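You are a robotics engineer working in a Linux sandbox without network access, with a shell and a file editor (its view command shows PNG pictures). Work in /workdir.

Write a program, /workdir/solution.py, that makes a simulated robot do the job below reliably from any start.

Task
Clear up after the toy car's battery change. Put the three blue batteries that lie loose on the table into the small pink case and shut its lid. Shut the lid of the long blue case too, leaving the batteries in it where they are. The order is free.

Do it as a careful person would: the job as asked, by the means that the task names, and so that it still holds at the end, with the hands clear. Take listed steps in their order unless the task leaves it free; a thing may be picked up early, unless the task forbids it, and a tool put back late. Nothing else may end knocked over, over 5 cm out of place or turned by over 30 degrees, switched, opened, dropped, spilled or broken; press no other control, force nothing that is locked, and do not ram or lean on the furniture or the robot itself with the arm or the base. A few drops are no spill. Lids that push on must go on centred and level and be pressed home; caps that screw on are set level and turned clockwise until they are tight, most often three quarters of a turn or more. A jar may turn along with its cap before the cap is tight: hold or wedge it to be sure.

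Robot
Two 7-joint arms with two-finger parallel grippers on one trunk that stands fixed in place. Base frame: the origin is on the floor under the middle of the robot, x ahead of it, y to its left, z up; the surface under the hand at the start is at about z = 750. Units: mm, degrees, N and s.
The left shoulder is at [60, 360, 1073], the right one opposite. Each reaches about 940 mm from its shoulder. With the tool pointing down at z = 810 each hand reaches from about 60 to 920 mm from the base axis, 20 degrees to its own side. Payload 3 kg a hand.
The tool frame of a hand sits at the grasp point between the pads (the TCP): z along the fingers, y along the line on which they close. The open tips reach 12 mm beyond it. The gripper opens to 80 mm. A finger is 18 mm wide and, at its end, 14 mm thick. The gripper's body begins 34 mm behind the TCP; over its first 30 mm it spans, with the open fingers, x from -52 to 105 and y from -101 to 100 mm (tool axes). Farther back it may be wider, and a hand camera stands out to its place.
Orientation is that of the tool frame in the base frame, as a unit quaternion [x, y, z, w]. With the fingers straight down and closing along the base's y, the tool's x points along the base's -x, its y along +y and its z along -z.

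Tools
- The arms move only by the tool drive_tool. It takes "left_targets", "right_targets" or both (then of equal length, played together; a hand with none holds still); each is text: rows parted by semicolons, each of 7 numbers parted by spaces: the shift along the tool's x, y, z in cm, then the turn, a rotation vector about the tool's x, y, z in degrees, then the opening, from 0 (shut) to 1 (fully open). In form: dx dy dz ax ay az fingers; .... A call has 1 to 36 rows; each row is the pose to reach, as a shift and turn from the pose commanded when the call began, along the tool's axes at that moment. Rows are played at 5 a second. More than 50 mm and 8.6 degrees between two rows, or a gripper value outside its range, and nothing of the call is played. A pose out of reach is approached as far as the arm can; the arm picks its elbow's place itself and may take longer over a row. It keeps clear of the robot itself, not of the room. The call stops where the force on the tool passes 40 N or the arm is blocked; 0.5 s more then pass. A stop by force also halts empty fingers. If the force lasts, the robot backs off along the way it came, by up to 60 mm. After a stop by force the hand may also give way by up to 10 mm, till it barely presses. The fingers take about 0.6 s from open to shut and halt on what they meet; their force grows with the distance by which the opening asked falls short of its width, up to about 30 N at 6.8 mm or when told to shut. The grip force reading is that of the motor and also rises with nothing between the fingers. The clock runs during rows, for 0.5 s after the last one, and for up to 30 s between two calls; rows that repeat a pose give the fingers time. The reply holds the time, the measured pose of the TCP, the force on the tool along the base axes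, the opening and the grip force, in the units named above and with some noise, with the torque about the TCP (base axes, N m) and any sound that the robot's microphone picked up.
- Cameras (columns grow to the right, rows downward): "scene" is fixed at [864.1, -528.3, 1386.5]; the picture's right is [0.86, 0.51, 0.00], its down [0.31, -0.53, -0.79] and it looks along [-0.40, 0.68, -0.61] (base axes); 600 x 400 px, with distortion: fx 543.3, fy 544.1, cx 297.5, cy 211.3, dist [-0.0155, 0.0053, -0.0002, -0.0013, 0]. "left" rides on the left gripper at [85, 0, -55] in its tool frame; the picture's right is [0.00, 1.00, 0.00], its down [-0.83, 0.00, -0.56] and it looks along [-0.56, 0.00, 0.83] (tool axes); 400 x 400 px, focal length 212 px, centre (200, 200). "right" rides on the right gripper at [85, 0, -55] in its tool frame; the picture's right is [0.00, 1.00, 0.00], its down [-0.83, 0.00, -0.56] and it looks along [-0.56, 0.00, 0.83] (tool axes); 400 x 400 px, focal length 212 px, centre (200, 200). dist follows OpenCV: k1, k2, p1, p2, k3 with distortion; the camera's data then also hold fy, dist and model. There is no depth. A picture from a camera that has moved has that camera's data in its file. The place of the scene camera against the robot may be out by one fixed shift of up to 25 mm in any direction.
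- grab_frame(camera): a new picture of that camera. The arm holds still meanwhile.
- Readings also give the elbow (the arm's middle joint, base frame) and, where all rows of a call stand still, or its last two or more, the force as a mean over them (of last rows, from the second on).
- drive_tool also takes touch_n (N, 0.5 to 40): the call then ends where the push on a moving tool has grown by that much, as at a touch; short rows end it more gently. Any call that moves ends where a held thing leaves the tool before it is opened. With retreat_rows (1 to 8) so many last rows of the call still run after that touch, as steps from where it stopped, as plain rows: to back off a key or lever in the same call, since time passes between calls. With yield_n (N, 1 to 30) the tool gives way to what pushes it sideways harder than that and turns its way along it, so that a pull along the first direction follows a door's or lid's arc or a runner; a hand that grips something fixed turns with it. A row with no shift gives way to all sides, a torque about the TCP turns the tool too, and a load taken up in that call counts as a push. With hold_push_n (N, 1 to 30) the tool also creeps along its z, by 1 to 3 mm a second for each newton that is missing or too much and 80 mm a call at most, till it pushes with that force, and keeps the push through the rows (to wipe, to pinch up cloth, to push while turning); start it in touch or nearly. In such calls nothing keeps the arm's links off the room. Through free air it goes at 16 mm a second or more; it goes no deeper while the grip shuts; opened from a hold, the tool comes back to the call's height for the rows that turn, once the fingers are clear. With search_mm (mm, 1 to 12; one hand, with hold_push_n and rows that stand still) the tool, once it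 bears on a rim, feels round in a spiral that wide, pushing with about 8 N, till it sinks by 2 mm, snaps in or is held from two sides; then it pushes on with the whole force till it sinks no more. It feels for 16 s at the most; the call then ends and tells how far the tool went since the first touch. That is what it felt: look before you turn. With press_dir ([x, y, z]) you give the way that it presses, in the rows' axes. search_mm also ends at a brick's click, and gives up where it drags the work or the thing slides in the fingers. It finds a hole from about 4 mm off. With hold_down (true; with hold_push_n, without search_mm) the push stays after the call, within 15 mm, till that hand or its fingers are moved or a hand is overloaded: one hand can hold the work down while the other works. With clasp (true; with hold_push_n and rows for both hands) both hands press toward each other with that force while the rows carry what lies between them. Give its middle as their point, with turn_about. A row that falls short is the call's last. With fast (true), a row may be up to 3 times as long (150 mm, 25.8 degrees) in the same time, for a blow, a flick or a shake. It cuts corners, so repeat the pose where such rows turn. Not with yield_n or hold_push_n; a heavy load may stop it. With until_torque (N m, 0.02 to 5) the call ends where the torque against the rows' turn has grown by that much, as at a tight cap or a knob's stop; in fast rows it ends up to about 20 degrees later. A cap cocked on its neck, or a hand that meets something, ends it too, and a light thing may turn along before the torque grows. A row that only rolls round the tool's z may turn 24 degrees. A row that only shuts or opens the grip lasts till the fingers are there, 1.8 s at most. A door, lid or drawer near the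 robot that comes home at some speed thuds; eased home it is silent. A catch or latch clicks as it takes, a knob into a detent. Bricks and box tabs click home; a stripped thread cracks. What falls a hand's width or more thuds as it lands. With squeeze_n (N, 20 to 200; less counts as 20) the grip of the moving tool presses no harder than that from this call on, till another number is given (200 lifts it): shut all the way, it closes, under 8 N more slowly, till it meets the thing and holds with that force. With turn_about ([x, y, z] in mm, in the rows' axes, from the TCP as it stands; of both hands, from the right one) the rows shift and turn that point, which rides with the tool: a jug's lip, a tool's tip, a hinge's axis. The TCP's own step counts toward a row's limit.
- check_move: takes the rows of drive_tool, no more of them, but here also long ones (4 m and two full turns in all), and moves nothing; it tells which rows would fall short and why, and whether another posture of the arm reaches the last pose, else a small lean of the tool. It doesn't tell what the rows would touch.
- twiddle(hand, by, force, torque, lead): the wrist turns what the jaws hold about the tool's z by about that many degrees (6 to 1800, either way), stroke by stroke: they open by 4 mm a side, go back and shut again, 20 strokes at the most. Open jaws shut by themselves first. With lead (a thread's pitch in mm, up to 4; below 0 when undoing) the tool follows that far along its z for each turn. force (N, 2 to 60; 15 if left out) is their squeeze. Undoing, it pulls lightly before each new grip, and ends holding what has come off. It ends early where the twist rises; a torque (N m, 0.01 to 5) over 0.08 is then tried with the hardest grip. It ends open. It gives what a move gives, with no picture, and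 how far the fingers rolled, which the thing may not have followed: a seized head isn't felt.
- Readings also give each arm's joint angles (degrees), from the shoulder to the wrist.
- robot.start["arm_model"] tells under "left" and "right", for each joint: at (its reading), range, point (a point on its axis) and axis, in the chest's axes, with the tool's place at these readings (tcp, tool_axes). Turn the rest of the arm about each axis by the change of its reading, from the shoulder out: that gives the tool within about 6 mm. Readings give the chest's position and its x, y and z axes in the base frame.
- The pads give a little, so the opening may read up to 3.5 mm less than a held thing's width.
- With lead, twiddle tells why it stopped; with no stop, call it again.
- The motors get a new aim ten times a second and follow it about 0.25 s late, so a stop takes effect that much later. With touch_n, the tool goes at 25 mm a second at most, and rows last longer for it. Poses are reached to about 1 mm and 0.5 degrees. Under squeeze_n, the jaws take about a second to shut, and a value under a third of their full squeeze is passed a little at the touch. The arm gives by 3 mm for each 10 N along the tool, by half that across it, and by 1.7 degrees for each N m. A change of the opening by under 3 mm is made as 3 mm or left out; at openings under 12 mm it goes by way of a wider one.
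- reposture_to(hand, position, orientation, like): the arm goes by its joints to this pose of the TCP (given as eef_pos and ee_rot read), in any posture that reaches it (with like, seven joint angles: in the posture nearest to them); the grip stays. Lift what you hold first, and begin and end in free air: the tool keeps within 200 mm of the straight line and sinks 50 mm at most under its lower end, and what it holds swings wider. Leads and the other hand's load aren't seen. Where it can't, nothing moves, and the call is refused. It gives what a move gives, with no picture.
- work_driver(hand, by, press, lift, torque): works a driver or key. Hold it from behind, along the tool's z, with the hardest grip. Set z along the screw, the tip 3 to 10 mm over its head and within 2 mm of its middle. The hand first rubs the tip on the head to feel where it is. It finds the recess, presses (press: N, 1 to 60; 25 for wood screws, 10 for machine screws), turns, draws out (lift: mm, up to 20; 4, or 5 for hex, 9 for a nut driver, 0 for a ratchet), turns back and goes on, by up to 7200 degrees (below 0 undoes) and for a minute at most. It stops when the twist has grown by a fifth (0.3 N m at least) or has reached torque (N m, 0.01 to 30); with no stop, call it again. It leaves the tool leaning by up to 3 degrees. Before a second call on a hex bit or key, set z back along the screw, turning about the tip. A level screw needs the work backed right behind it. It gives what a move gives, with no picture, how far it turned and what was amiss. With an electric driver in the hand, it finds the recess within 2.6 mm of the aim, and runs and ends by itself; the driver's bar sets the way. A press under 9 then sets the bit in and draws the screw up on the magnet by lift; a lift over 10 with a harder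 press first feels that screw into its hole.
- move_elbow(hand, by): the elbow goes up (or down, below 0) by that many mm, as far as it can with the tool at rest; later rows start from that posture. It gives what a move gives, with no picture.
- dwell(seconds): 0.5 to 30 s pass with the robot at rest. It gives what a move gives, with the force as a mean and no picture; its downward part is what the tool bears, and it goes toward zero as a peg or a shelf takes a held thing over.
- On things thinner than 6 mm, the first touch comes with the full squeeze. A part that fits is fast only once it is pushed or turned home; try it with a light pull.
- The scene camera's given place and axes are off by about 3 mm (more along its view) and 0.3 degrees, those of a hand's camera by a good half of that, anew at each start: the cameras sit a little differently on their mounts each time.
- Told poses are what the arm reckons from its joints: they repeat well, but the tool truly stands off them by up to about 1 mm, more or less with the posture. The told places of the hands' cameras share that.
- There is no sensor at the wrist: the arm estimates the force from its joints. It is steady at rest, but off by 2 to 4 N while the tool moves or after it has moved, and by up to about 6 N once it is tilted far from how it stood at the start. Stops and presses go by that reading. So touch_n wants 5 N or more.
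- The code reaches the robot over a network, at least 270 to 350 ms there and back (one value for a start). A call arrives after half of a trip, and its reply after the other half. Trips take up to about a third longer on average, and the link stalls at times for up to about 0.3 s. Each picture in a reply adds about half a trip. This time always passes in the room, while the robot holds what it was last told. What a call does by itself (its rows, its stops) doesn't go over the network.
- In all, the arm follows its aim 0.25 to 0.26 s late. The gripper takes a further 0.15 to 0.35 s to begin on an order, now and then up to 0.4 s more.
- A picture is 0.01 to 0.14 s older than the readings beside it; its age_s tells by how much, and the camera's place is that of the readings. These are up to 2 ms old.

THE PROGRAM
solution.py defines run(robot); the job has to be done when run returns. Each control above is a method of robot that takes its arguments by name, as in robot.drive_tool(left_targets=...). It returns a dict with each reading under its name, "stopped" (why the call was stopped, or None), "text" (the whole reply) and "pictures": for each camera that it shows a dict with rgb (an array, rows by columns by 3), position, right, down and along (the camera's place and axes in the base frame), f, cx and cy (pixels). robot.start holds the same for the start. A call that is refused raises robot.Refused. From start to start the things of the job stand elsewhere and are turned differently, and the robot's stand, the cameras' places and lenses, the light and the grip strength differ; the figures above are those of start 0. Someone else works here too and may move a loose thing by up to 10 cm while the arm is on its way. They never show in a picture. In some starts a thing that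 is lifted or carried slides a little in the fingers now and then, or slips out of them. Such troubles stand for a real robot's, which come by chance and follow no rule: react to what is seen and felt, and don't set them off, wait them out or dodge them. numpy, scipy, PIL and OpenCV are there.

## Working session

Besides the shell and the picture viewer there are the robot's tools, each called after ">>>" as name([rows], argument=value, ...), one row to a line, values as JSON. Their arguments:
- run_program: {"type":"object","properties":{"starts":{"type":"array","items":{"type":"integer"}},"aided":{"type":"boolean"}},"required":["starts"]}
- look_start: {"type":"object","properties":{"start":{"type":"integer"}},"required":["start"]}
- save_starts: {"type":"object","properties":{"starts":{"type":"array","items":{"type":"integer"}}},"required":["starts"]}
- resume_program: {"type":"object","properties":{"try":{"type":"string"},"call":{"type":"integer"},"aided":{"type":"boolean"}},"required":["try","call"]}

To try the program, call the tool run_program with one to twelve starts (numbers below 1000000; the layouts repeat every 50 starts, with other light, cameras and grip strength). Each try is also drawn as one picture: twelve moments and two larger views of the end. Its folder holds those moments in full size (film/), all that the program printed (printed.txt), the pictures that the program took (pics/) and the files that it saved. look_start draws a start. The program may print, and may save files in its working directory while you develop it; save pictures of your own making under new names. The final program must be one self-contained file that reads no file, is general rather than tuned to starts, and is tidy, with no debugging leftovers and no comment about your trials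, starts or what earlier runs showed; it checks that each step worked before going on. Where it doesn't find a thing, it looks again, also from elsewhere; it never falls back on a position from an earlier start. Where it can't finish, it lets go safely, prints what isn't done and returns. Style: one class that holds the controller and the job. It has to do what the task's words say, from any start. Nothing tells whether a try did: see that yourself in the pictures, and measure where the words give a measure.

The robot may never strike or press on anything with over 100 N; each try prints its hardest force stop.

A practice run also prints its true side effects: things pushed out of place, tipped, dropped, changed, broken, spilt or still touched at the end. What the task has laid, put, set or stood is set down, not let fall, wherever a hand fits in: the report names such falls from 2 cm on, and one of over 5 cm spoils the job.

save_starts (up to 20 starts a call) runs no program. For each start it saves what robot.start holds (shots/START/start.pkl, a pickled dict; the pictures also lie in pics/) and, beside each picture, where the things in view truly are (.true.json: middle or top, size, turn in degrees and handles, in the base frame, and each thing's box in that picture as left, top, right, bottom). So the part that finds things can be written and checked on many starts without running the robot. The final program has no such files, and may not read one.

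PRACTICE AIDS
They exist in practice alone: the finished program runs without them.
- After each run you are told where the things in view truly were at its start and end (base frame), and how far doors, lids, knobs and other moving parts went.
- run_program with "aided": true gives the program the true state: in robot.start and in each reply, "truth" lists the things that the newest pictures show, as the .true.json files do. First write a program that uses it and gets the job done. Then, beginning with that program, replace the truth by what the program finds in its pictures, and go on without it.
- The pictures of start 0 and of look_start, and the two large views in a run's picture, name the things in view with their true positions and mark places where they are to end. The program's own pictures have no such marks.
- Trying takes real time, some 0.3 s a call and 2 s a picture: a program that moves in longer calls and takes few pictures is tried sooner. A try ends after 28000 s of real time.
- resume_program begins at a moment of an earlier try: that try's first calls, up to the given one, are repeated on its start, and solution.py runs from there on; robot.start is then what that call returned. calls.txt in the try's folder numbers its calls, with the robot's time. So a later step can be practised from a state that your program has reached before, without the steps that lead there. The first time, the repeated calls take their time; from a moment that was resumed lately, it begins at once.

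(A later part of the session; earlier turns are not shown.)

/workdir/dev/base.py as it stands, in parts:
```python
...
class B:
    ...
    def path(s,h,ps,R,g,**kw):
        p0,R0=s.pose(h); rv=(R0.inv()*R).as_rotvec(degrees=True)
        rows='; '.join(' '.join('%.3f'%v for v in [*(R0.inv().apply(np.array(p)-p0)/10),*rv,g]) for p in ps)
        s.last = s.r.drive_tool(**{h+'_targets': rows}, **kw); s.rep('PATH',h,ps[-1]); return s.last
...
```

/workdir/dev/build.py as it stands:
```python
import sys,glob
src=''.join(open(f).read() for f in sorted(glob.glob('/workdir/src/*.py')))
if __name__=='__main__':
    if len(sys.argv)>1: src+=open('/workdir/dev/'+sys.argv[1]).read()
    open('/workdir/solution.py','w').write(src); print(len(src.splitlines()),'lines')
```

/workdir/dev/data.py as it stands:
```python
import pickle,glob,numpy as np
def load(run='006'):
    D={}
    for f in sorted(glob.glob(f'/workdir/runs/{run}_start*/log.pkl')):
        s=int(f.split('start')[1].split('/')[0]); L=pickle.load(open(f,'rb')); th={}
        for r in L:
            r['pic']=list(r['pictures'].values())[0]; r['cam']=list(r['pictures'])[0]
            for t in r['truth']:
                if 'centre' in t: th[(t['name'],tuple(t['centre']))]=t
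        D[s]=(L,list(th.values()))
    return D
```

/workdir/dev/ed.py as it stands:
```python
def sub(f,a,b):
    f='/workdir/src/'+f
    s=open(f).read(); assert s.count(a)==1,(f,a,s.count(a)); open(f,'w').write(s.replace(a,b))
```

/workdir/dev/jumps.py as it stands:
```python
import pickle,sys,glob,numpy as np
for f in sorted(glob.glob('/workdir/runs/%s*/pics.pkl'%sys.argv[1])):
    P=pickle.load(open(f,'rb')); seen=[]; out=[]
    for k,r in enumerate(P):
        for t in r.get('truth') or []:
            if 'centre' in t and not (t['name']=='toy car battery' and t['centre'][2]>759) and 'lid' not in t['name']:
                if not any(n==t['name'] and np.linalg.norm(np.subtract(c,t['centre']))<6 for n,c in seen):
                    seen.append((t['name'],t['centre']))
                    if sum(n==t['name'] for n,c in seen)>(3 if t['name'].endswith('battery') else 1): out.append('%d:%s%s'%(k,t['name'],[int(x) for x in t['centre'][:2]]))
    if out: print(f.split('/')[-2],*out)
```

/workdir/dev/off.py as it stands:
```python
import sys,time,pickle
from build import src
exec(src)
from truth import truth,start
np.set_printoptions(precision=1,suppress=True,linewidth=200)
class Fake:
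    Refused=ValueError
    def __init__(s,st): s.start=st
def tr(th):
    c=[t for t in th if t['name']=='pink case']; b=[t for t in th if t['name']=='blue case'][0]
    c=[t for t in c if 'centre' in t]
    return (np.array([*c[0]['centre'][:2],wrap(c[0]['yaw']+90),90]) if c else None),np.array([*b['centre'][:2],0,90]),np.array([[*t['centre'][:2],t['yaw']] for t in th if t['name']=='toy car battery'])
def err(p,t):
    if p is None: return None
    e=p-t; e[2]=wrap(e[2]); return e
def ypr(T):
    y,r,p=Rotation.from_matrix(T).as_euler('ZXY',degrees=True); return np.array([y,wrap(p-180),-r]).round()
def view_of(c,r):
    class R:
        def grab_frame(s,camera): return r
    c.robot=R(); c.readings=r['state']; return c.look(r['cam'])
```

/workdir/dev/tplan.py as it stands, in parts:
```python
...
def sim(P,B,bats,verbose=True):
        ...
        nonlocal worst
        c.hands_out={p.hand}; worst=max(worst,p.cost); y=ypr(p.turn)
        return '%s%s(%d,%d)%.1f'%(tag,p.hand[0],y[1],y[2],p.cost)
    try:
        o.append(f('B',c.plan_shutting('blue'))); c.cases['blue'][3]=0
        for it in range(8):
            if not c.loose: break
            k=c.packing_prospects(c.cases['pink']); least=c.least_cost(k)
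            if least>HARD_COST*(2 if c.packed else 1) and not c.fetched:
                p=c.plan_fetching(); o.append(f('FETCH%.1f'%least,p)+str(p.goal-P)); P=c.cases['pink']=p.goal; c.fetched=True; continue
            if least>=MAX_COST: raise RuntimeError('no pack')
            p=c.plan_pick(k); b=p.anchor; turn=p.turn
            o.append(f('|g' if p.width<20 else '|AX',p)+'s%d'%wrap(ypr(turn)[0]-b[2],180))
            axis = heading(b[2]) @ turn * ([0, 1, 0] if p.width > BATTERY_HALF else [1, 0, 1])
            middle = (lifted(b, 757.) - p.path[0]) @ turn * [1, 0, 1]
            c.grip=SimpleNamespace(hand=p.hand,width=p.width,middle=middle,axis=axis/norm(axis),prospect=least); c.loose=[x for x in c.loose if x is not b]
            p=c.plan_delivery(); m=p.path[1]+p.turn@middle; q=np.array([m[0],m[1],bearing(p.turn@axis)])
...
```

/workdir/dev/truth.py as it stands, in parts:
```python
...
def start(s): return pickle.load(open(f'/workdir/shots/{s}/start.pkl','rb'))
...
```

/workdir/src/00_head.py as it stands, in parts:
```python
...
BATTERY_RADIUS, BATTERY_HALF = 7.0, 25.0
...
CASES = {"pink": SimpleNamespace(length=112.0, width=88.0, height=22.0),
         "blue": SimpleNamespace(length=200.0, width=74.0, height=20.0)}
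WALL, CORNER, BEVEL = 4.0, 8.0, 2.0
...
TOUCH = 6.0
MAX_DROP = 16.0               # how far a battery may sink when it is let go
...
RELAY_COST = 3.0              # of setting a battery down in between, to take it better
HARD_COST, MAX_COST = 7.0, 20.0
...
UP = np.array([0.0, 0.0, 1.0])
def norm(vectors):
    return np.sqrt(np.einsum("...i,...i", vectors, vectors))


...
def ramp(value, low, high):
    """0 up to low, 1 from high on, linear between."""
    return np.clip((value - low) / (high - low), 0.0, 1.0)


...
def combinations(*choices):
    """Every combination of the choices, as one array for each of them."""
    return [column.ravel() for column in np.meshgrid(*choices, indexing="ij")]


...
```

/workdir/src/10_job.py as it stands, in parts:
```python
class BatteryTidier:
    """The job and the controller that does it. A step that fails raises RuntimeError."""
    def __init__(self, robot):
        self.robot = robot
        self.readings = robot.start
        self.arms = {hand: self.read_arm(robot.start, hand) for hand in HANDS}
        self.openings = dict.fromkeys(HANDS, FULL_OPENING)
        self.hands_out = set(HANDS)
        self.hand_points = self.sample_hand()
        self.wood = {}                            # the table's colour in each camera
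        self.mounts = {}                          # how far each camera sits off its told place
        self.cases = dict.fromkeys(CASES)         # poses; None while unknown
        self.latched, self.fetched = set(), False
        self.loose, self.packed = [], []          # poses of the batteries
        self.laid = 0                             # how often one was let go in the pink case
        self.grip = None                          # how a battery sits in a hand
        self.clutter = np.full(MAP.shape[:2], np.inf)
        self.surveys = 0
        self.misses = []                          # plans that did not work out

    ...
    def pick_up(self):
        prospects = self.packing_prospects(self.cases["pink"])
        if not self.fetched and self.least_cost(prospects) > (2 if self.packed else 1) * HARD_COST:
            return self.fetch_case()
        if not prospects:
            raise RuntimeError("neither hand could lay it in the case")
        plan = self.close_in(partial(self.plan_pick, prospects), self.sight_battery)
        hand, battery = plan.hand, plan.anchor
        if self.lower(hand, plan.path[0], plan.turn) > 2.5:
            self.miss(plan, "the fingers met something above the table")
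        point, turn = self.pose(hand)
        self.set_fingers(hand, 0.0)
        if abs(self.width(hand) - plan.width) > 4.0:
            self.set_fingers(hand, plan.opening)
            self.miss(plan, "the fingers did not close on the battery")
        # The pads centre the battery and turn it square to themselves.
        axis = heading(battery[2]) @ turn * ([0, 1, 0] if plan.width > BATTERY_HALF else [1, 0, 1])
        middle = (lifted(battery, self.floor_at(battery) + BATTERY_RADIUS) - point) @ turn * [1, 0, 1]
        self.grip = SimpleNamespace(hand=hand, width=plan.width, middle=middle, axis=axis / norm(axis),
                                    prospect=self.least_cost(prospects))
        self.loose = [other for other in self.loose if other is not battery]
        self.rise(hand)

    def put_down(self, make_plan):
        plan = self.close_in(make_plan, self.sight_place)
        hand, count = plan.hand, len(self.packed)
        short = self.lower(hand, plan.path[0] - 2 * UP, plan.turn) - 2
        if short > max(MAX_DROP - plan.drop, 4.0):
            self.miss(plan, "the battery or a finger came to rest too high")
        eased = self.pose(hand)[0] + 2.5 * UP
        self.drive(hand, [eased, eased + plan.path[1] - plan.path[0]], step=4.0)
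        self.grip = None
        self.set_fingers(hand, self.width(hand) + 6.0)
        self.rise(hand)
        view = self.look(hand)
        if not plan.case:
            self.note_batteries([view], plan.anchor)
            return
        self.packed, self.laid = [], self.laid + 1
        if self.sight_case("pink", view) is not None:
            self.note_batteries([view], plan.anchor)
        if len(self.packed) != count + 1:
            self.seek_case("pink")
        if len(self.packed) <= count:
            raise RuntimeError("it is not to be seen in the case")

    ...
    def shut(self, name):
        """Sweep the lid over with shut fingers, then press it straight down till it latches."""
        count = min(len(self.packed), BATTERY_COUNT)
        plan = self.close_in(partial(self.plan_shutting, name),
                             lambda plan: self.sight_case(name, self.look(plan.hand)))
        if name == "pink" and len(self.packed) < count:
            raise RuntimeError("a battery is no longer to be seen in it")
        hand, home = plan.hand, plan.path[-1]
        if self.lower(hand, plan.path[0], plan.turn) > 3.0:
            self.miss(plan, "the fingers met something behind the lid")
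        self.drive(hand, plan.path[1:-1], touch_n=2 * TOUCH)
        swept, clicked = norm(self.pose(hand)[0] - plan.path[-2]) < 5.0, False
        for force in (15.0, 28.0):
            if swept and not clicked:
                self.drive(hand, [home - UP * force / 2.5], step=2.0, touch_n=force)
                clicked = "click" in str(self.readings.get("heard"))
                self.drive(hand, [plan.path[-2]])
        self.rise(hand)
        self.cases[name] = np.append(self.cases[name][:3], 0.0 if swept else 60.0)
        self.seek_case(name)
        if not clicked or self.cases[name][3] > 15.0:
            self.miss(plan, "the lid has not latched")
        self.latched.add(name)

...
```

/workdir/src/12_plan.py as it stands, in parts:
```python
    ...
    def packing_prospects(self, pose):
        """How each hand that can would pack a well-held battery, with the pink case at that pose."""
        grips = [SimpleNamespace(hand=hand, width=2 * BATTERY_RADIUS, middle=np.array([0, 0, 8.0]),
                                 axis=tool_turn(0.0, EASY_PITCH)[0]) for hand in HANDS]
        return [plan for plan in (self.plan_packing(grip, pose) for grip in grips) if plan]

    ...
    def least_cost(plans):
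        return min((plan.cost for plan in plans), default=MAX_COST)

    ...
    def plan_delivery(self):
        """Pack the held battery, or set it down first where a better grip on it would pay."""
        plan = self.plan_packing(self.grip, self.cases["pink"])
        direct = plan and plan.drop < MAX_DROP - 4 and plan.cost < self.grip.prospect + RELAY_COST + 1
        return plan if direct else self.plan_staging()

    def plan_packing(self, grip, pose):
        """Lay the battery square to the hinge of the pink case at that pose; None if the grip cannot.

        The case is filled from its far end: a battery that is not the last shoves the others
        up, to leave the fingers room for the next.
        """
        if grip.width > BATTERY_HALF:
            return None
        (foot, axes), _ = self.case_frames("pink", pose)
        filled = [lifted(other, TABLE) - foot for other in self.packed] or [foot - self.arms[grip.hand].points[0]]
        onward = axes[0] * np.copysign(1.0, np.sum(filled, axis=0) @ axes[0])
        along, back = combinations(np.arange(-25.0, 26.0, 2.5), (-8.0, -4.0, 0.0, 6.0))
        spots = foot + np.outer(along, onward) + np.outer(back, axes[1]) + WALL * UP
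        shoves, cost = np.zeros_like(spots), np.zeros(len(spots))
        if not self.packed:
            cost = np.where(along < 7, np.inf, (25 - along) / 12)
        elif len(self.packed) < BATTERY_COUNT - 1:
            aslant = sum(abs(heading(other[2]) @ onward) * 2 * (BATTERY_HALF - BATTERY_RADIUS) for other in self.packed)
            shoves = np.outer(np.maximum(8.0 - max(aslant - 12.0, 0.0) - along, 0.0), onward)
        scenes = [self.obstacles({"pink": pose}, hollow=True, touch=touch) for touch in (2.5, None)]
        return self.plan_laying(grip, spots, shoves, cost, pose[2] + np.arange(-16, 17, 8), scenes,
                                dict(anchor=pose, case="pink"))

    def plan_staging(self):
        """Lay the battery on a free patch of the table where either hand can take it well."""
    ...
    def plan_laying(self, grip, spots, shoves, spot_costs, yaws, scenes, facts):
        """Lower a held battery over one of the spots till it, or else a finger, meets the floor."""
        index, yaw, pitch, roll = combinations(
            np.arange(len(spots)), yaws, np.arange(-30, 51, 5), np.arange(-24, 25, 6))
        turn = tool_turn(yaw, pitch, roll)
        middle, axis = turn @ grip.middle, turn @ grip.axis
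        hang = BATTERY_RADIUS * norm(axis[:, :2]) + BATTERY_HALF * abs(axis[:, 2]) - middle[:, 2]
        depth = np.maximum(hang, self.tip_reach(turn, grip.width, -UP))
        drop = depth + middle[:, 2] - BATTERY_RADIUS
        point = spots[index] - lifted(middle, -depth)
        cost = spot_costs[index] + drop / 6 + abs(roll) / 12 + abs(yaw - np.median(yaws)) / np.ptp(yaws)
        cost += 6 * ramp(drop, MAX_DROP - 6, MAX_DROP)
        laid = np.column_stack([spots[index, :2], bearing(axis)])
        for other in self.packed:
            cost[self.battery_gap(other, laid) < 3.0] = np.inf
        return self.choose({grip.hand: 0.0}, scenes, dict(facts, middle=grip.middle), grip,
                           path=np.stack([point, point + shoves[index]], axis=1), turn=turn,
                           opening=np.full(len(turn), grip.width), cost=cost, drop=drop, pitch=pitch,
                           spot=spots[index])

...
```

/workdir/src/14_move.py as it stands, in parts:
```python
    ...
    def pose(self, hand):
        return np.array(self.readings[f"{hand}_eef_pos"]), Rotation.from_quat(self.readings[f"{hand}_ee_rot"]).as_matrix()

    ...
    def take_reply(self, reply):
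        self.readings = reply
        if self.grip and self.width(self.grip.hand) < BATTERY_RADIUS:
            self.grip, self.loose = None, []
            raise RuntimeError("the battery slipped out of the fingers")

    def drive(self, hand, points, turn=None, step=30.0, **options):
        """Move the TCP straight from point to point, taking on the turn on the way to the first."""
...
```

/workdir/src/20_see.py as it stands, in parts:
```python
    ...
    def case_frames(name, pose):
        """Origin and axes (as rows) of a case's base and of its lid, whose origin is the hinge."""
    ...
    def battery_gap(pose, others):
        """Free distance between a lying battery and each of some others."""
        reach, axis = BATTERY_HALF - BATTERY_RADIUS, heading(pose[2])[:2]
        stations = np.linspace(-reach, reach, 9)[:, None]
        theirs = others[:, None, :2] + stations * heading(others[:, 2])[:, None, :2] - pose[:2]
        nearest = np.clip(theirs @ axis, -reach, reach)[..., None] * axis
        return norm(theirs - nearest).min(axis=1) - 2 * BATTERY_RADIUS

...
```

```bash
cd /workdir/dev; python - <<'E'
from ed import sub
sub('12_plan.py','''        direct = plan and plan.drop < MAX_DROP - 4 and plan.cost < self.grip.prospect + RELAY_COST + 1
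        return plan if direct else self.plan_staging()
''','''        return plan if plan and plan.cost < self.grip.prospect + RELAY_COST + 1 else self.plan_staging()
''')
sub('12_plan.py','''        up, to leave the fingers room for the next.
''','''        up, to leave the fingers room for the next. Where they have none, they stop at the rim.
''')
sub('12_plan.py','''        along, back = combinations(np.arange(-25.0, 26.0, 2.5), (-8.0, -4.0, 0.0, 6.0))
        spots = foot + np.outer(along, onward) + np.outer(back, axes[1]) + WALL * UP
        shoves, cost = np.zeros_like(spots), np.zeros(len(spots))
        if not self.packed:
            cost = np.where(along < 7, np.inf, (25 - along) / 12)
''','''        along, back, level = np.hstack([combinations(np.arange(-25.0, 26.0, 2.5), (-8.0, -4.0, 0.0, 6.0), WALL),
                                        combinations(np.arange(-40.0, 41.0, 5.0), (-6.0, 0.0), CASES["pink"].height + 1.5)])
        spots = foot + np.column_stack([along, back, level]) @ [onward, axes[1], UP]
        shoves, cost = np.zeros_like(spots), 3.0 * (level > WALL)
        if not self.packed:
            cost += np.where(along < 7, np.inf, abs(25 - along) / 12)
''')
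sub('12_plan.py','''            shoves = np.outer(np.maximum(8.0 - max(aslant - 12.0, 0.0) - along, 0.0), onward)
''','''            shoves = np.outer(np.maximum(8.0 - max(aslant - 9.0, 0.0) - along, 0.0) * (level == WALL), onward)
''')
sub('12_plan.py','''        drop = depth + middle[:, 2] - BATTERY_RADIUS
''','''        drop = depth + middle[:, 2] - BATTERY_RADIUS + spots[index, 2] - spots[:, 2].min()
''')
sub('12_plan.py','''            cost[self.battery_gap(other, laid) < 3.0] = np.inf
''','''            cost += 14 * ramp(-self.battery_gap(other, laid), -4.0, 4.0)
''')
sub('10_job.py','''        if not self.fetched and self.least_cost(prospects) > (2 if self.packed else 1) * HARD_COST:
''','''        if not self.fetched and (not prospects or (not self.packed and self.least_cost(prospects) > HARD_COST)):
''')
sub('10_job.py','''        if short > max(MAX_DROP - plan.drop, 4.0):
''','''        if short > max(MAX_DROP - plan.drop, 4.0) + min(3.0 * len(self.misses), 9.0):
''')
s=open('tplan.py').read()
s=s.replace("if least>HARD_COST*(2 if c.packed else 1) and not c.fetched:","if not c.fetched and (not k or (not c.packed and least>HARD_COST)):")
open('tplan.py','w').write(s)
E
cat > tcrowd.py <<'E'
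from off import *
c=BatteryTidier(Fake(start(0)))
P=np.array([650,50,20,90.]); c.cases=dict(pink=P,blue=np.array([620,-280,0,0.]))
(foot,ax),_=c.case_frames('pink',P)
def B(u,v,a): return np.array([*(foot+u*ax[0]+v*ax[1])[:2],P[2]+a])
for pk in ([],[(20,0,0)],[(-17,0,0),(14.5,0,0)],[(0,0,90)],[(0,0,45)],[(0,15,90),(0,-15,90)],[(-7,0,0),(7,0,0)],[(0,-10,80),(42,0,0)],[(22,0,30),(-22,0,-30)]):
    c.packed=[B(*b) for b in pk]; t=time.time()
    ps=c.packing_prospects(P)
    print(pk,*['%s u%.0f v%.0f z%.0f drop%.0f shove%.0f cost%.1f %s'%(p.hand,*((p.spot-foot)@ax.T),p.drop,norm(p.path[1]-p.path[0]),p.cost,ypr(p.turn)) for p in ps[:1]],'%.1fs'%(time.time()-t))
E
OMP_NUM_THREADS=1 python tcrowd.py
```

```text
[] left u25 v-4 z4 drop4 shove0 cost2.2 [ 20. -20.  -0.] 2.4s
[(20, 0, 0)] left u-13 v-4 z4 drop4 shove21 cost1.6 [ 20. -20.  -0.] 3.5s
[(-17, 0, 0), (14.5, 0, 0)] left u40 v-6 z24 drop24 shove0 cost14.1 [ 20. -20.  -0.] 3.5s
[(0, 0, 90)] left u40 v-6 z24 drop24 shove0 cost14.1 [ 20. -20.  -0.] 1.4s
[(0, 0, 45)] left u-25 v-8 z4 drop4 shove17 cost6.1 [ 36. -20.   6.] 1.0s
[(0, 15, 90), (0, -15, 90)] left u40 v-6 z24 drop24 shove0 cost14.1 [ 20. -20.  -0.] 1.3s
[(-7, 0, 0), (7, 0, 0)] left u25 v-4 z4 drop4 shove0 cost5.2 [ 20. -20.  -0.] 2.5s
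[(0, -10, 80), (42, 0, 0)] left u-40 v-6 z24 drop24 shove0 cost14.1 [ 20. -20.  -0.] 1.1s
[(22, 0, 30), (-22, 0, -30)] left u-7 v-8 z4 drop8 shove0 cost19.8 [  4. -30.  -0.] 49.5s
```

```bash
cd /workdir/dev; python - <<'E'
from ed import sub
sub('10_job.py','''        self.drive(hand, plan.path[1:-1], touch_n=2 * TOUCH)
        swept, clicked = norm(self.pose(hand)[0] - plan.path[-2]) < 5.0, False
        for force in (15.0, 28.0):
            if swept and not clicked:
                self.drive(hand, [home - UP * force / 2.5], step=2.0, touch_n=force)
                clicked = "click" in str(self.readings.get("heard"))
                self.drive(hand, [plan.path[-2]])
''','''        self.clicked = False
        self.drive(hand, plan.path[1:-1], touch_n=2 * TOUCH)
        swept = norm(self.pose(hand)[0] - plan.path[-2]) < 5.0
        for force in (15.0, 28.0):
            if swept and not self.clicked:
                self.drive(hand, [home - UP * force / 2.5], step=2.0, touch_n=force)
                self.drive(hand, [plan.path[-2]])
''')
sub('10_job.py',"if not clicked or self.cases","if not self.clicked or self.cases")
sub('10_job.py',"        self.latched, self.fetched = set(), False\n","        self.latched, self.fetched, self.clicked = set(), False, False\n")
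sub('14_move.py','''        self.readings = reply
''','''        self.readings = reply
        self.clicked |= "click" in str(reply.get("heard"))
''')
E
OMP_NUM_THREADS=1 python tplan.py 28 && python build.py tail.py
```

```text
28 Br(0,0)0.3 |gr(-20,0)0.3s0 pr(-20,0)1.5u19 d0 |gl(-20,0)1.5s0 pl(-20,0)0.9u7 d0 |gl(-20,5)4.0s-25 pl(-20,0)1.5u-22 d1 |Pl(0,0)0.3 t11
1225 lines
```

>>> run_program(starts=[161,163,166,167,170,173,175,177], aided=true)

```text
start 161: the program ran to its end; ended at 234 s after 86 calls; force stops 0; side effects: none; picture: runs/014_start161/film.png
truly, at the start (base frame, mm): toy car battery middle [702.0, 226.0, 757.0], turned 125.0 degrees; pink case top [652.0, 13.0, 754.0], turned -146.0 degrees; toy car battery middle [779.0, 39.0, 757.0], turned 114.0 degrees; toy car battery middle [531.0, 212.0, 757.0], turned 54.0 degrees; pink case lid middle [680.0, -29.0, 818.0], turned to 90.0 degrees (shut 0.0, open 95.0); blue case lid middle [713.0, -250.0, 808.0], turned to 90.0 degrees (shut 0.0, open 95.0); blue case middle [670.0, -250.0, 760.0], turned -90.0 degrees; new battery middle [650.0, -184.0, 761.0], turned -88.0 degrees; new battery middle [666.0, -186.0, 761.0], turned -91.0 degrees; new battery middle [683.0, -192.0, 761.0], turned 94.0 degrees; rear wheel pair middle [815.0, -320.0, 764.0], turned to -0.0 degrees (shut 0.0, open 360.0); radio car middle [870.0, -320.0, 778.0], turned -90.0 degrees; pink case middle [652.0, 13.0, 761.0], turned -146.0 degrees; plush bee middle [867.0, 367.0, 778.0]; front wheel pair middle [927.0, -320.0, 764.0], turned to -0.0 degrees (shut 0.0, open 360.0); notebook middle [780.0, -580.0, 756.0], turned -6.0 degrees
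truly, at the end (base frame, mm): toy car battery middle [662.0, 21.0, 761.0], turned 124.0 degrees; pink case top [653.0, 13.0, 754.0], turned -146.0 degrees; toy car battery middle [634.0, 0.0, 761.0], turned 124.0 degrees; toy car battery middle [688.0, 41.0, 761.0], turned -56.0 degrees; pink case lid middle [652.0, 14.0, 777.0], turned to -0.0 degrees (shut 0.0, open 95.0); blue case lid middle [670.0, -250.0, 775.0], turned to -0.0 degrees (shut 0.0, open 95.0)
truly, parts that move: pink case lid turns from 0 (shut) to 95 (open) degrees: 90 at the start, -0 to 90 on the way, -0 at the end; blue case lid turns from 0 (shut) to 95 (open) degrees: 90 at the start, -0 to 90 on the way, -0 at the end; rear wheel pair turns from 0 (shut) to 360 (open) degrees: -0 at the start, -0 to -0 on the way, -0 at the end; front wheel pair turns from 0 (shut) to 360 (open) degrees: -0 at the start, -0 to -0 on the way, -0 at the end; reverse button slides from 0 (shut) to 2 (open) mm: -0 at the start, -0 to -0 on the way, -0 at the end; forward button slides from 0 (shut) to 2 (open) mm: -0 at the start, -0 to -0 on the way, -0 at the end; test button slides from 0 (shut) to 3 (open) mm: -0 at the start, -0 to -0 on the way, -0 at the end
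Done: batteries packed, both lids shut.

start 163: the program ran to its end; ended at 240 s after 86 calls; force stops 0; side effects: none; picture: runs/014_start163/film.png
truly, at the start (base frame, mm): toy car battery middle [484.0, 262.0, 757.0], turned -105.0 degrees; pink case top [675.0, 73.0, 754.0], turned -79.0 degrees; toy car battery middle [554.0, 332.0, 757.0], turned -166.0 degrees; toy car battery middle [538.0, 245.0, 757.0], turned -119.0 degrees; pink case lid middle [724.0, 83.0, 818.0], turned to 90.0 degrees (shut 0.0, open 95.0); blue case lid middle [663.0, -200.0, 808.0], turned to 90.0 degrees (shut 0.0, open 95.0); new battery middle [600.0, -134.0, 761.0], turned -88.0 degrees; new battery middle [616.0, -136.0, 761.0], turned -91.0 degrees; blue case middle [620.0, -200.0, 760.0], turned -90.0 degrees; new battery middle [633.0, -142.0, 761.0], turned 94.0 degrees; pink case middle [675.0, 73.0, 761.0], turned -79.0 degrees; plush bee middle [817.0, 417.0, 778.0]; reverse button middle [747.0, 533.0, 777.0], slid to -0.0 (shut 0.0, open 2.0); remote control middle [712.0, 540.0, 763.0], turned -86.0 degrees; forward button middle [746.0, 550.0, 777.0], slid to -0.0 (shut 0.0, open 2.0)
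truly, at the end (base frame, mm): toy car battery middle [671.0, 78.0, 761.0], turned -169.0 degrees; pink case top [675.0, 73.0, 754.0], turned -79.0 degrees; toy car battery middle [678.0, 49.0, 761.0], turned 12.0 degrees; toy car battery middle [663.0, 114.0, 761.0], turned -168.0 degrees; pink case lid middle [674.0, 72.0, 777.0], turned to -0.0 degrees (shut 0.0, open 95.0); blue case lid middle [619.0, -200.0, 775.0], turned to -0.0 degrees (shut 0.0, open 95.0)
truly, parts that move: pink case lid turns from 0 (shut) to 95 (open) degrees: 90 at the start, -0 to 90.1 on the way, -0 at the end; blue case lid turns from 0 (shut) to 95 (open) degrees: 90 at the start, -0 to 90 on the way, -0 at the end; reverse button slides from 0 (shut) to 2 (open) mm: -0 at the start, -0 to -0 on the way, -0 at the end; forward button slides from 0 (shut) to 2 (open) mm: -0 at the start, -0 to -0 on the way, -0 at the end; front wheel pair turns from 0 (shut) to 360 (open) degrees: -0 at the start, -0 to -0 on the way, -0 at the end; rear wheel pair turns from 0 (shut) to 360 (open) degrees: -0 at the start, -0 to -0 on the way, -0 at the end; test button slides from 0 (shut) to 3 (open) mm: -0 at the start, -0 to -0 on the way, -0 at the end
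Done: batteries packed, both lids shut.

start 166: the program ran to its end; ended at 248 s after 86 calls; force stops 0; side effects: none; picture: runs/014_start166/film.png
truly, at the start (base frame, mm): toy car battery middle [820.0, 245.0, 757.0], turned -37.0 degrees; pink case top [541.0, 278.0, 754.0], turned 55.0 degrees; toy car battery middle [760.0, 245.0, 757.0], turned 121.0 degrees; toy car battery middle [724.0, 322.0, 757.0], turned -151.0 degrees; pink case lid middle [500.0, 306.0, 818.0], turned to 90.0 degrees (shut 0.0, open 95.0); blue case lid middle [613.0, -200.0, 808.0], turned to 90.0 degrees (shut 0.0, open 95.0); new battery middle [550.0, -134.0, 761.0], turned -88.0 degrees; new battery middle [566.0, -136.0, 761.0], turned -91.0 degrees; new battery middle [583.0, -142.0, 761.0], turned 94.0 degrees; blue case middle [570.0, -200.0, 760.0], turned -90.0 degrees; pink case middle [541.0, 278.0, 761.0], turned 55.0 degrees; plush bee middle [767.0, 417.0, 778.0]; reverse button middle [697.0, 533.0, 777.0], slid to -0.0 (shut 0.0, open 2.0); remote control middle [662.0, 540.0, 763.0], turned -86.0 degrees; forward button middle [696.0, 550.0, 777.0], slid to -0.0 (shut 0.0, open 2.0); radio car middle [899.0, -213.0, 778.0], turned -90.0 degrees
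truly, at the end (base frame, mm): toy car battery middle [555.0, 298.0, 761.0], turned 151.0 degrees; pink case top [543.0, 278.0, 754.0], turned 55.0 degrees; toy car battery middle [534.0, 260.0, 761.0], turned -27.0 degrees; toy car battery middle [565.0, 314.0, 761.0], turned -25.0 degrees; pink case lid middle [544.0, 277.0, 777.0], turned to -0.0 degrees (shut 0.0, open 95.0); blue case lid middle [570.0, -200.0, 775.0], turned to -0.0 degrees (shut 0.0, open 95.0); pink case middle [543.0, 278.0, 761.0], turned 55.0 degrees
truly, parts that move: pink case lid turns from 0 (shut) to 95 (open) degrees: 90 at the start, -0 to 90 on the way, -0 at the end; blue case lid turns from 0 (shut) to 95 (open) degrees: 90 at the start, -0 to 90 on the way, -0 at the end; reverse button slides from 0 (shut) to 2 (open) mm: -0 at the start, -0 to -0 on the way, -0 at the end; forward button slides from 0 (shut) to 2 (open) mm: -0 at the start, -0 to -0 on the way, -0 at the end; front wheel pair turns from 0 (shut) to 360 (open) degrees: -0 at the start, -0 to -0 on the way, -0 at the end; test button slides from 0 (shut) to 3 (open) mm: -0 at the start, -0 to -0 on the way, -0 at the end; clear case lid turns from 0 (shut) to 95 (open) degrees: -0 at the start, -0 to -0 on the way, -0 at the end
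Done: batteries packed, both lids shut.

start 167: the program ran to its end; ended at 242 s after 86 calls; force stops 0; side effects: none; picture: runs/014_start167/film.png
truly, at the start (base frame, mm): toy car battery middle [648.0, 23.0, 757.0], turned 7.0 degrees; pink case top [522.0, 94.0, 754.0], turned 157.0 degrees; toy car battery middle [720.0, 157.0, 757.0], turned -97.0 degrees; toy car battery middle [495.0, 214.0, 757.0], turned 32.0 degrees; pink case lid middle [503.0, 48.0, 818.0], turned to 90.0 degrees (shut 0.0, open 95.0); blue case lid middle [663.0, -200.0, 808.0], turned to 90.0 degrees (shut 0.0, open 95.0); new battery middle [633.0, -142.0, 761.0], turned 94.0 degrees; blue case middle [620.0, -200.0, 760.0], turned -90.0 degrees; new battery middle [616.0, -136.0, 761.0], turned -91.0 degrees; new battery middle [600.0, -134.0, 761.0], turned -88.0 degrees; pink case middle [522.0, 94.0, 761.0], turned 157.0 degrees; rear wheel pair middle [788.0, -270.0, 764.0], turned to -0.0 degrees (shut 0.0, open 360.0); radio car middle [843.0, -270.0, 778.0], turned -90.0 degrees; plush bee middle [817.0, 417.0, 778.0]; reverse button middle [746.0, 534.0, 777.0], slid to -0.0 (shut 0.0, open 2.0); remote control middle [712.0, 540.0, 763.0], turned -86.0 degrees
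truly, at the end (base frame, mm): toy car battery middle [550.0, 85.0, 761.0], turned 57.0 degrees; pink case top [523.0, 94.0, 754.0], turned 157.0 degrees; toy car battery middle [503.0, 108.0, 761.0], turned -121.0 degrees; toy car battery middle [559.0, 69.0, 761.0], turned -119.0 degrees; pink case lid middle [523.0, 95.0, 777.0], turned to -0.0 degrees (shut 0.0, open 95.0); blue case lid middle [620.0, -200.0, 775.0], turned to -0.0 degrees (shut 0.0, open 95.0)
truly, parts that move: pink case lid turns from 0 (shut) to 95 (open) degrees: 90 at the start, -0 to 90 on the way, -0 at the end; blue case lid turns from 0 (shut) to 95 (open) degrees: 90 at the start, -0 to 90 on the way, -0 at the end; rear wheel pair turns from 0 (shut) to 360 (open) degrees: -0 at the start, -0 to -0 on the way, -0 at the end; reverse button slides from 0 (shut) to 2 (open) mm: -0 at the start, -0 to -0 on the way, -0 at the end; forward button slides from 0 (shut) to 2 (open) mm: -0 at the start, -0 to -0 on the way, -0 at the end; front wheel pair turns from 0 (shut) to 360 (open) degrees: -0 at the start, -0 to -0 on the way, -0 at the end
Done: batteries packed, both lids shut.

start 170: the program ran to its end; ended at 246 s after 87 calls; force stops 0; side effects: none; picture: runs/014_start170/film.png
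truly, at the start (base frame, mm): toy car battery middle [721.0, 93.0, 757.0], turned 104.0 degrees; pink case top [662.0, -12.0, 754.0], turned -161.0 degrees; toy car battery middle [513.0, 112.0, 757.0], turned 112.0 degrees; toy car battery middle [606.0, 275.0, 757.0], turned -19.0 degrees; pink case lid middle [678.0, -59.0, 818.0], turned to 90.0 degrees (shut 0.0, open 95.0); blue case lid middle [613.0, -200.0, 808.0], turned to 90.0 degrees (shut 0.0, open 95.0); blue case middle [570.0, -200.0, 760.0], turned -90.0 degrees; new battery middle [583.0, -142.0, 761.0], turned 94.0 degrees; new battery middle [566.0, -136.0, 761.0], turned -91.0 degrees; new battery middle [550.0, -134.0, 761.0], turned -88.0 degrees; pink case middle [662.0, -12.0, 761.0], turned -161.0 degrees; plush bee middle [767.0, 417.0, 778.0]; reverse button middle [697.0, 533.0, 777.0], slid to -0.0 (shut 0.0, open 2.0); forward button middle [696.0, 550.0, 777.0], slid to -0.0 (shut 0.0, open 2.0); remote control middle [662.0, 540.0, 763.0], turned -86.0 degrees; rear wheel pair middle [844.0, -322.0, 764.0], turned to -0.0 degrees (shut 0.0, open 360.0)
truly, at the end (base frame, mm): toy car battery middle [670.0, -8.0, 761.0], turned 107.0 degrees; pink case top [663.0, -12.0, 754.0], turned -161.0 degrees; toy car battery middle [638.0, -17.0, 761.0], turned 109.0 degrees; toy car battery middle [707.0, -1.0, 761.0], turned 109.0 degrees; pink case lid middle [663.0, -11.0, 777.0], turned to -0.0 degrees (shut 0.0, open 95.0); blue case lid middle [570.0, -200.0, 775.0], turned to -0.0 degrees (shut 0.0, open 95.0)
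truly, parts that move: pink case lid turns from 0 (shut) to 95 (open) degrees: 90 at the start, -0 to 90 on the way, -0 at the end; blue case lid turns from 0 (shut) to 95 (open) degrees: 90 at the start, -0 to 90 on the way, -0 at the end; reverse button slides from 0 (shut) to 2 (open) mm: -0 at the start, -0 to -0 on the way, -0 at the end; forward button slides from 0 (shut) to 2 (open) mm: -0 at the start, -0 to -0 on the way, -0 at the end; rear wheel pair turns from 0 (shut) to 360 (open) degrees: -0 at the start, -0 to -0 on the way, -0 at the end; front wheel pair turns from 0 (shut) to 360 (open) degrees: -0 at the start, -0 to -0 on the way, -0 at the end
Done: batteries packed, both lids shut.

start 173: the program ran to its end; ended at 257 s after 85 calls; force stops 0; side effects: none; picture: runs/014_start173/film.png
truly, at the start (base frame, mm): toy car battery middle [626.0, 78.0, 757.0], turned -58.0 degrees; pink case top [720.0, -23.0, 754.0], turned 10.0 degrees; toy car battery middle [487.0, 98.0, 757.0], turned 110.0 degrees; toy car battery middle [570.0, -9.0, 757.0], turned 10.0 degrees; pink case lid middle [711.0, 26.0, 818.0], turned to 90.0 degrees (shut 0.0, open 95.0); blue case lid middle [663.0, -250.0, 808.0], turned to 90.0 degrees (shut 0.0, open 95.0); blue case middle [620.0, -250.0, 760.0], turned -90.0 degrees; new battery middle [600.0, -184.0, 761.0], turned -88.0 degrees; new battery middle [616.0, -186.0, 761.0], turned -91.0 degrees; new battery middle [633.0, -192.0, 761.0], turned 94.0 degrees; pink case middle [720.0, -23.0, 761.0], turned 10.0 degrees; plush bee middle [817.0, 367.0, 778.0]; remote control middle [712.0, 490.0, 763.0], turned -86.0 degrees; reverse button middle [747.0, 483.0, 777.0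], slid to -0.0 (shut 0.0, open 2.0); radio car middle [840.0, -320.0, 778.0], turned -90.0 degrees; forward button middle [746.0, 500.0, 777.0], slid to -0.0 (shut 0.0, open 2.0)
truly, at the end (base frame, mm): toy car battery middle [700.0, -29.0, 761.0], turned 100.0 degrees; pink case top [722.0, -23.0, 754.0], turned 10.0 degrees; toy car battery middle [749.0, -17.0, 761.0], turned 105.0 degrees; toy car battery middle [765.0, -12.0, 761.0], turned 100.0 degrees; pink case lid middle [722.0, -24.0, 777.0], turned to -0.0 degrees (shut 0.0, open 95.0); blue case lid middle [620.0, -250.0, 775.0], turned to -0.0 degrees (shut 0.0, open 95.0)
truly, parts that move: pink case lid turns from 0 (shut) to 95 (open) degrees: 90 at the start, -0 to 90 on the way, -0 at the end; blue case lid turns from 0 (shut) to 95 (open) degrees: 90 at the start, -0 to 90 on the way, -0 at the end; reverse button slides from 0 (shut) to 2 (open) mm: -0 at the start, -0 to -0 on the way, -0 at the end; forward button slides from 0 (shut) to 2 (open) mm: -0 at the start, -0 to -0 on the way, -0 at the end; rear wheel pair turns from 0 (shut) to 360 (open) degrees: -0 at the start, -0 to -0 on the way, -0 at the end; front wheel pair turns from 0 (shut) to 360 (open) degrees: -0 at the start, -0 to -0 on the way, -0 at the end
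Done: batteries packed, both lids shut.

start 175: the program ran to its end; ended at 289 s after 86 calls; force stops 0; side effects: none; picture: runs/014_start175/film.png
truly, at the start (base frame, mm): toy car battery middle [745.0, 193.0, 757.0], turned 125.0 degrees; pink case top [736.0, 51.0, 754.0], turned 137.0 degrees; toy car battery middle [550.0, 33.0, 757.0], turned 117.0 degrees; toy car battery middle [591.0, 164.0, 757.0], turned -70.0 degrees; pink case lid middle [702.0, 14.0, 818.0], turned to 90.0 degrees (shut 0.0, open 95.0); blue case lid middle [663.0, -250.0, 808.0], turned to 90.0 degrees (shut 0.0, open 95.0); new battery middle [616.0, -186.0, 761.0], turned -91.0 degrees; new battery middle [600.0, -184.0, 761.0], turned -88.0 degrees; new battery middle [633.0, -192.0, 761.0], turned 94.0 degrees; plush bee middle [817.0, 367.0, 778.0]; blue case middle [620.0, -250.0, 760.0], turned -90.0 degrees; pink case middle [736.0, 51.0, 761.0], turned 137.0 degrees; reverse button middle [747.0, 483.0, 777.0], slid to -0.0 (shut 0.0, open 2.0); remote control middle [712.0, 490.0, 763.0], turned -86.0 degrees; forward button middle [746.0, 500.0, 777.0], slid to -0.0 (shut 0.0, open 2.0); radio car middle [816.0, -320.0, 778.0], turned -90.0 degrees
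truly, at the end (base frame, mm): toy car battery middle [773.0, 23.0, 761.0], turned 47.0 degrees; pink case top [737.0, 51.0, 754.0], turned 137.0 degrees; toy car battery middle [764.0, 38.0, 761.0], turned 54.0 degrees; toy car battery middle [719.0, 69.0, 761.0], turned -133.0 degrees; pink case lid middle [738.0, 52.0, 777.0], turned to -0.0 degrees (shut 0.0, open 95.0); blue case lid middle [620.0, -250.0, 775.0], turned to -0.0 degrees (shut 0.0, open 95.0)
truly, parts that move: pink case lid turns from 0 (shut) to 95 (open) degrees: 90 at the start, -0 to 90 on the way, -0 at the end; blue case lid turns from 0 (shut) to 95 (open) degrees: 90 at the start, -0 to 90 on the way, -0 at the end; reverse button slides from 0 (shut) to 2 (open) mm: -0 at the start, -0 to -0 on the way, -0 at the end; forward button slides from 0 (shut) to 2 (open) mm: -0 at the start, -0 to -0 on the way, -0 at the end; rear wheel pair turns from 0 (shut) to 360 (open) degrees: -0 at the start, -0 to -0 on the way, -0 at the end; test button slides from 0 (shut) to 3 (open) mm: -0 at the start, -0 to -0 on the way, -0 at the end; clear case lid turns from 0 (shut) to 95 (open) degrees: -0 at the start, -0 to -0 on the way, -0 at the end; front wheel pair turns from 0 (shut) to 360 (open) degrees: -0 at the start, -0 to -0 on the way, -0 at the end
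Done: batteries packed, both lids shut.

start 177: the program ran to its end; ended at 243 s after 86 calls; force stops 0; side effects: none; picture: runs/014_start177/film.png
truly, at the start (base frame, mm): toy car battery middle [712.0, 131.0, 757.0], turned 17.0 degrees; pink case top [511.0, -19.0, 754.0], turned 158.0 degrees; toy car battery middle [699.0, 50.0, 757.0], turned -153.0 degrees; toy car battery middle [537.0, 120.0, 757.0], turned -149.0 degrees; pink case lid middle [492.0, -65.0, 818.0], turned to 90.0 degrees (shut 0.0, open 95.0); blue case lid middle [663.0, -250.0, 808.0], turned to 90.0 degrees (shut 0.0, open 95.0); blue case middle [620.0, -250.0, 760.0], turned -90.0 degrees; new battery middle [600.0, -184.0, 761.0], turned -88.0 degrees; new battery middle [616.0, -186.0, 761.0], turned -91.0 degrees; new battery middle [633.0, -192.0, 761.0], turned 94.0 degrees; pink case middle [511.0, -19.0, 761.0], turned 158.0 degrees; radio car middle [797.0, -320.0, 778.0], turned -90.0 degrees; plush bee middle [817.0, 367.0, 778.0]; notebook middle [730.0, -580.0, 756.0], turned -6.0 degrees; remote control middle [712.0, 490.0, 763.0], turned -86.0 degrees; reverse button middle [746.0, 484.0, 777.0], slid to -0.0 (shut 0.0, open 2.0)
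truly, at the end (base frame, mm): toy car battery middle [532.0, -31.0, 761.0], turned -127.0 degrees; pink case top [512.0, -20.0, 754.0], turned 158.0 degrees; toy car battery middle [490.0, -16.0, 761.0], turned -112.0 degrees; toy car battery middle [554.0, -36.0, 761.0], turned -112.0 degrees; pink case lid middle [513.0, -19.0, 777.0], turned to -0.0 degrees (shut 0.0, open 95.0); blue case lid middle [620.0, -250.0, 775.0], turned to -0.0 degrees (shut 0.0, open 95.0)
truly, parts that move: pink case lid turns from 0 (shut) to 95 (open) degrees: 90 at the start, -0 to 90 on the way, -0 at the end; blue case lid turns from 0 (shut) to 95 (open) degrees: 90 at the start, -0 to 90 on the way, -0 at the end; reverse button slides from 0 (shut) to 2 (open) mm: -0 at the start, -0 to -0 on the way, -0 at the end; forward button slides from 0 (shut) to 2 (open) mm: -0 at the start, -0 to -0 on the way, -0 at the end; rear wheel pair turns from 0 (shut) to 360 (open) degrees: -0 at the start, -0 to -0 on the way, -0 at the end; test button slides from 0 (shut) to 3 (open) mm: -0 at the start, -0 to -0 on the way, -0 at the end; clear case lid turns from 0 (shut) to 95 (open) degrees: -0 at the start, -0 to -0 on the way, -0 at the end
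Done: batteries packed, both lids shut.
```

```bash
cd /workdir/dev; python jumps.py 014; python - <<'E'
import re,glob,numpy as np
M={};Q=[];R=[]
for f in sorted(glob.glob('/workdir/runs/01[1-4]*/log.txt')):
    run=f.split('/')[-2]
    for l in open(f):
        m=re.search(r'(refit|find|raw) (pink|blue) (\[.*?\]|None).*?(match ([-\d.]+))?$',l.strip())
        if m and m.group(5):
            lid=float(m.group(3)[1:-1].split()[3])
            M.setdefault((m.group(1),m.group(2),'open' if lid>45 else 'shut'),[]).append((float(m.group(5)),run,lid))
        if l.strip().startswith('loose'):
            for a,b,x in re.findall(r'([-\d.]+)/([-\d.]+)(x?)',l): (R if x else Q).append((float(a),float(b),run))
for k,v in M.items(): v.sort(); print(k,len(v),'med',v[len(v)//2][0],[(a,b[4:]) for a,b,c in v[:5]], 'maxlid',max(c for a,b,c in v))
print('acc blue',sorted(Q)[:6]); print('acc ground',sorted(Q,key=lambda q:q[1])[:6]); print('rej',[r for r in R if r[0]!=9],len(R))
E
```

```text
('find', 'pink', 'open') 32 med 0.87 [(0.75, 'start122'), (0.77, 'start115'), (0.78, 'start102'), (0.8, 'start71'), (0.81, 'start12')] maxlid 90.0
('find', 'blue', 'open') 29 med 0.86 [(0.83, 'start110'), (0.83, 'start177'), (0.84, 'start163'), (0.84, 'start166'), (0.85, 'start4')] maxlid 90.0
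('refit', 'blue', 'open') 55 med 0.88 [(0.84, 'start14'), (0.84, 'start55'), (0.84, 'start102'), (0.85, 'start29'), (0.85, 'start51')] maxlid 91.8
('refit', 'blue', 'shut') 26 med 0.95 [(0.94, 'start12'), (0.94, 'start4'), (0.94, 'start55'), (0.94, 'start170'), (0.95, 'start14')] maxlid 8.5
('refit', 'pink', 'open') 289 med 0.77 [(0.57, 'start59'), (0.57, 'start175'), (0.58, 'start59'), (0.58, 'start78'), (0.61, 'start29')] maxlid 95.0
('refit', 'pink', 'shut') 24 med 0.72 [(0.68, 'start55'), (0.68, 'start161'), (0.68, 'start170'), (0.68, 'start177'), (0.7, 'start4')] maxlid 9.8
('raw', 'pink', 'shut') 1 med 0.0 [(0.0, 'start102')] maxlid 0.0
('raw', 'pink', 'open') 3 med 0.77 [(0.0, 'start102'), (0.77, 'start115'), (0.93, 'start115')] maxlid 95.0
('find', 'blue', 'shut') 4 med 0.95 [(0.94, 'start115'), (0.94, 'start122'), (0.95, 'start102'), (0.95, 'start110')] maxlid 5.5
('raw', 'blue', 'open') 6 med 0.91 [(0.81, 'start122'), (0.89, 'start110'), (0.89, 'start122'), (0.91, 'start110'), (0.91, 'start115')] maxlid 90.0
acc blue [(0.36, 0.88, '011_start14'), (0.47, 0.58, '014_start177'), (0.49, 0.9, '012_start69'), (0.57, 0.74, '011_start12'), (0.58, 1.0, '014_start173'), (0.6, 1.0, '014_start173')]
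acc ground [(0.97, -0.41, '012_start51'), (0.97, -0.29, '014_start175'), (0.97, -0.22, '012_start55'), (0.98, -0.13, '012_start51'), (0.98, 0.05, '014_start166'), (0.75, 0.08, '014_start175')]
rej [(0.48, -1.0, '011_start14'), (0.28, -0.21, '011_start14'), (0.34, -1.0, '011_start14'), (0.49, -1.0, '011_start14'), (0.44, -1.0, '011_start18'), (0.33, -1.0, '011_start18'), (0.2, -0.96, '011_start24'), (0.46, -1.0, '011_start29'), (0.31, -0.36, '011_start29'), (0.31, -1.0, '011_start29'), (0.51, -1.0, '011_start4'), (0.52, -1.0, '011_start4'), (0.22, -0.74, '011_start4'), (0.59, -1.0, '011_start4'), (0.44, -0.32, '012_start57'), (0.48, -1.0, '012_start57'), (0.44, -0.34, '012_start57'), (0.35, -1.0, '012_start57'), (0.42, -1.0, '012_start59'), (0.34, 0.17, '012_start59'), (0.36, -1.0, '012_start59'), (0.12, -0.16, '012_start59'), (0.5, -1.0, '012_start69'), (0.24, -0.74, '012_start69'), (0.49, -1.0, '012_start69'), (0.35, -0.21, '012_start71'), (0.49, -1.0, '012_start71'), (0.35, -1.0, '012_start71'), (0.22, -0.55, '012_start71'), (0.35, -0.26, '012_start71'), (0.42, -1.0, '012_start71'), (0.4, -1.0, '012_start78'), (0.46, -1.0, '012_start78'), (0.27, -0.42, '012_start79'), (0.43, -1.0, '012_start79'), (0.28, -0.59, '013_start102'), (0.41, -1.0, '013_start102'), (0.18, -1.0, '013_start102'), (0.53, -0.89, '013_start102'), (0.24, -0.87, '013_start102'), (0.42, -1.0, '013_start102'), (0.23, -0.53, '013_start102'), (0.53, -0.9, '013_start102'), (0.38, -1.0, '013_start102'), (0.22, -0.15, '013_start110'), (0.45, -1.0, '013_start110'), (0.41, -0.38, '013_start110'), (0.38, -1.0, '013_start110'), (0.25, -0.78, '013_start110'), (0.39, -1.0, '013_start110'), (0.25, -0.26, '013_start110'), (0.32, -0.22, '013_start115'), (0.44, -1.0, '013_start115'), (0.56, -0.99, '013_start115'), (0.57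, -0.97, '013_start115'), (0.02, -0.92, '013_start115'), (0.56, -0.82, '013_start115'), (0.38, -1.0, '013_start115'), (0.75, -0.97, '013_start115'), (0.42, -1.0, '013_start115'), (0.74, -0.62, '013_start115'), (0.48, -1.0, '013_start122'), (0.23, -0.34, '013_start122'), (0.32, -1.0, '013_start122'), (0.35, -0.97, '013_start122'), (0.4, -1.0, '013_start122'), (0.2, -1.0, '013_start122'), (0.2, 0.06, '013_start122'), (0.05, -0.15, '013_start122'), (0.46, -1.0, '014_start161'), (0.34, -1.0, '014_start161'), (0.38, -1.0, '014_start161'), (0.32, -1.0, '014_start161'), (0.48, -1.0, '014_start163'), (0.21, -0.63, '014_start163'), (0.37, -1.0, '014_start163'), (0.4, -1.0, '014_start166'), (0.23, -0.32, '014_start166'), (0.39, -0.55, '014_start166'), (0.35, -1.0, '014_start166'), (0.35, -1.0, '014_start166'), (0.25, -0.57, '014_start167'), (0.47, -1.0, '014_start167'), (0.28, -1.0, '014_start167'), (0.26, -0.23, '014_start170'), (0.41, -1.0, '014_start170'), (0.19, -1.0, '014_start170'), (0.37, -1.0, '014_start173'), (0.46, -1.0, '014_start173'), (0.19, -0.79, '014_start173'), (0.3, -0.46, '014_start173'), (0.18, 1.0, '014_start173'), (0.08, 0.89, '014_start173'), (0.35, -0.33, '014_start175'), (0.43, -1.0, '014_start175'), (0.41, -1.0, '014_start175'), (0.5, -1.0, '014_start177'), (0.3, -0.27, '014_start177'), (0.3, -1.0, '014_start177')] 132
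```

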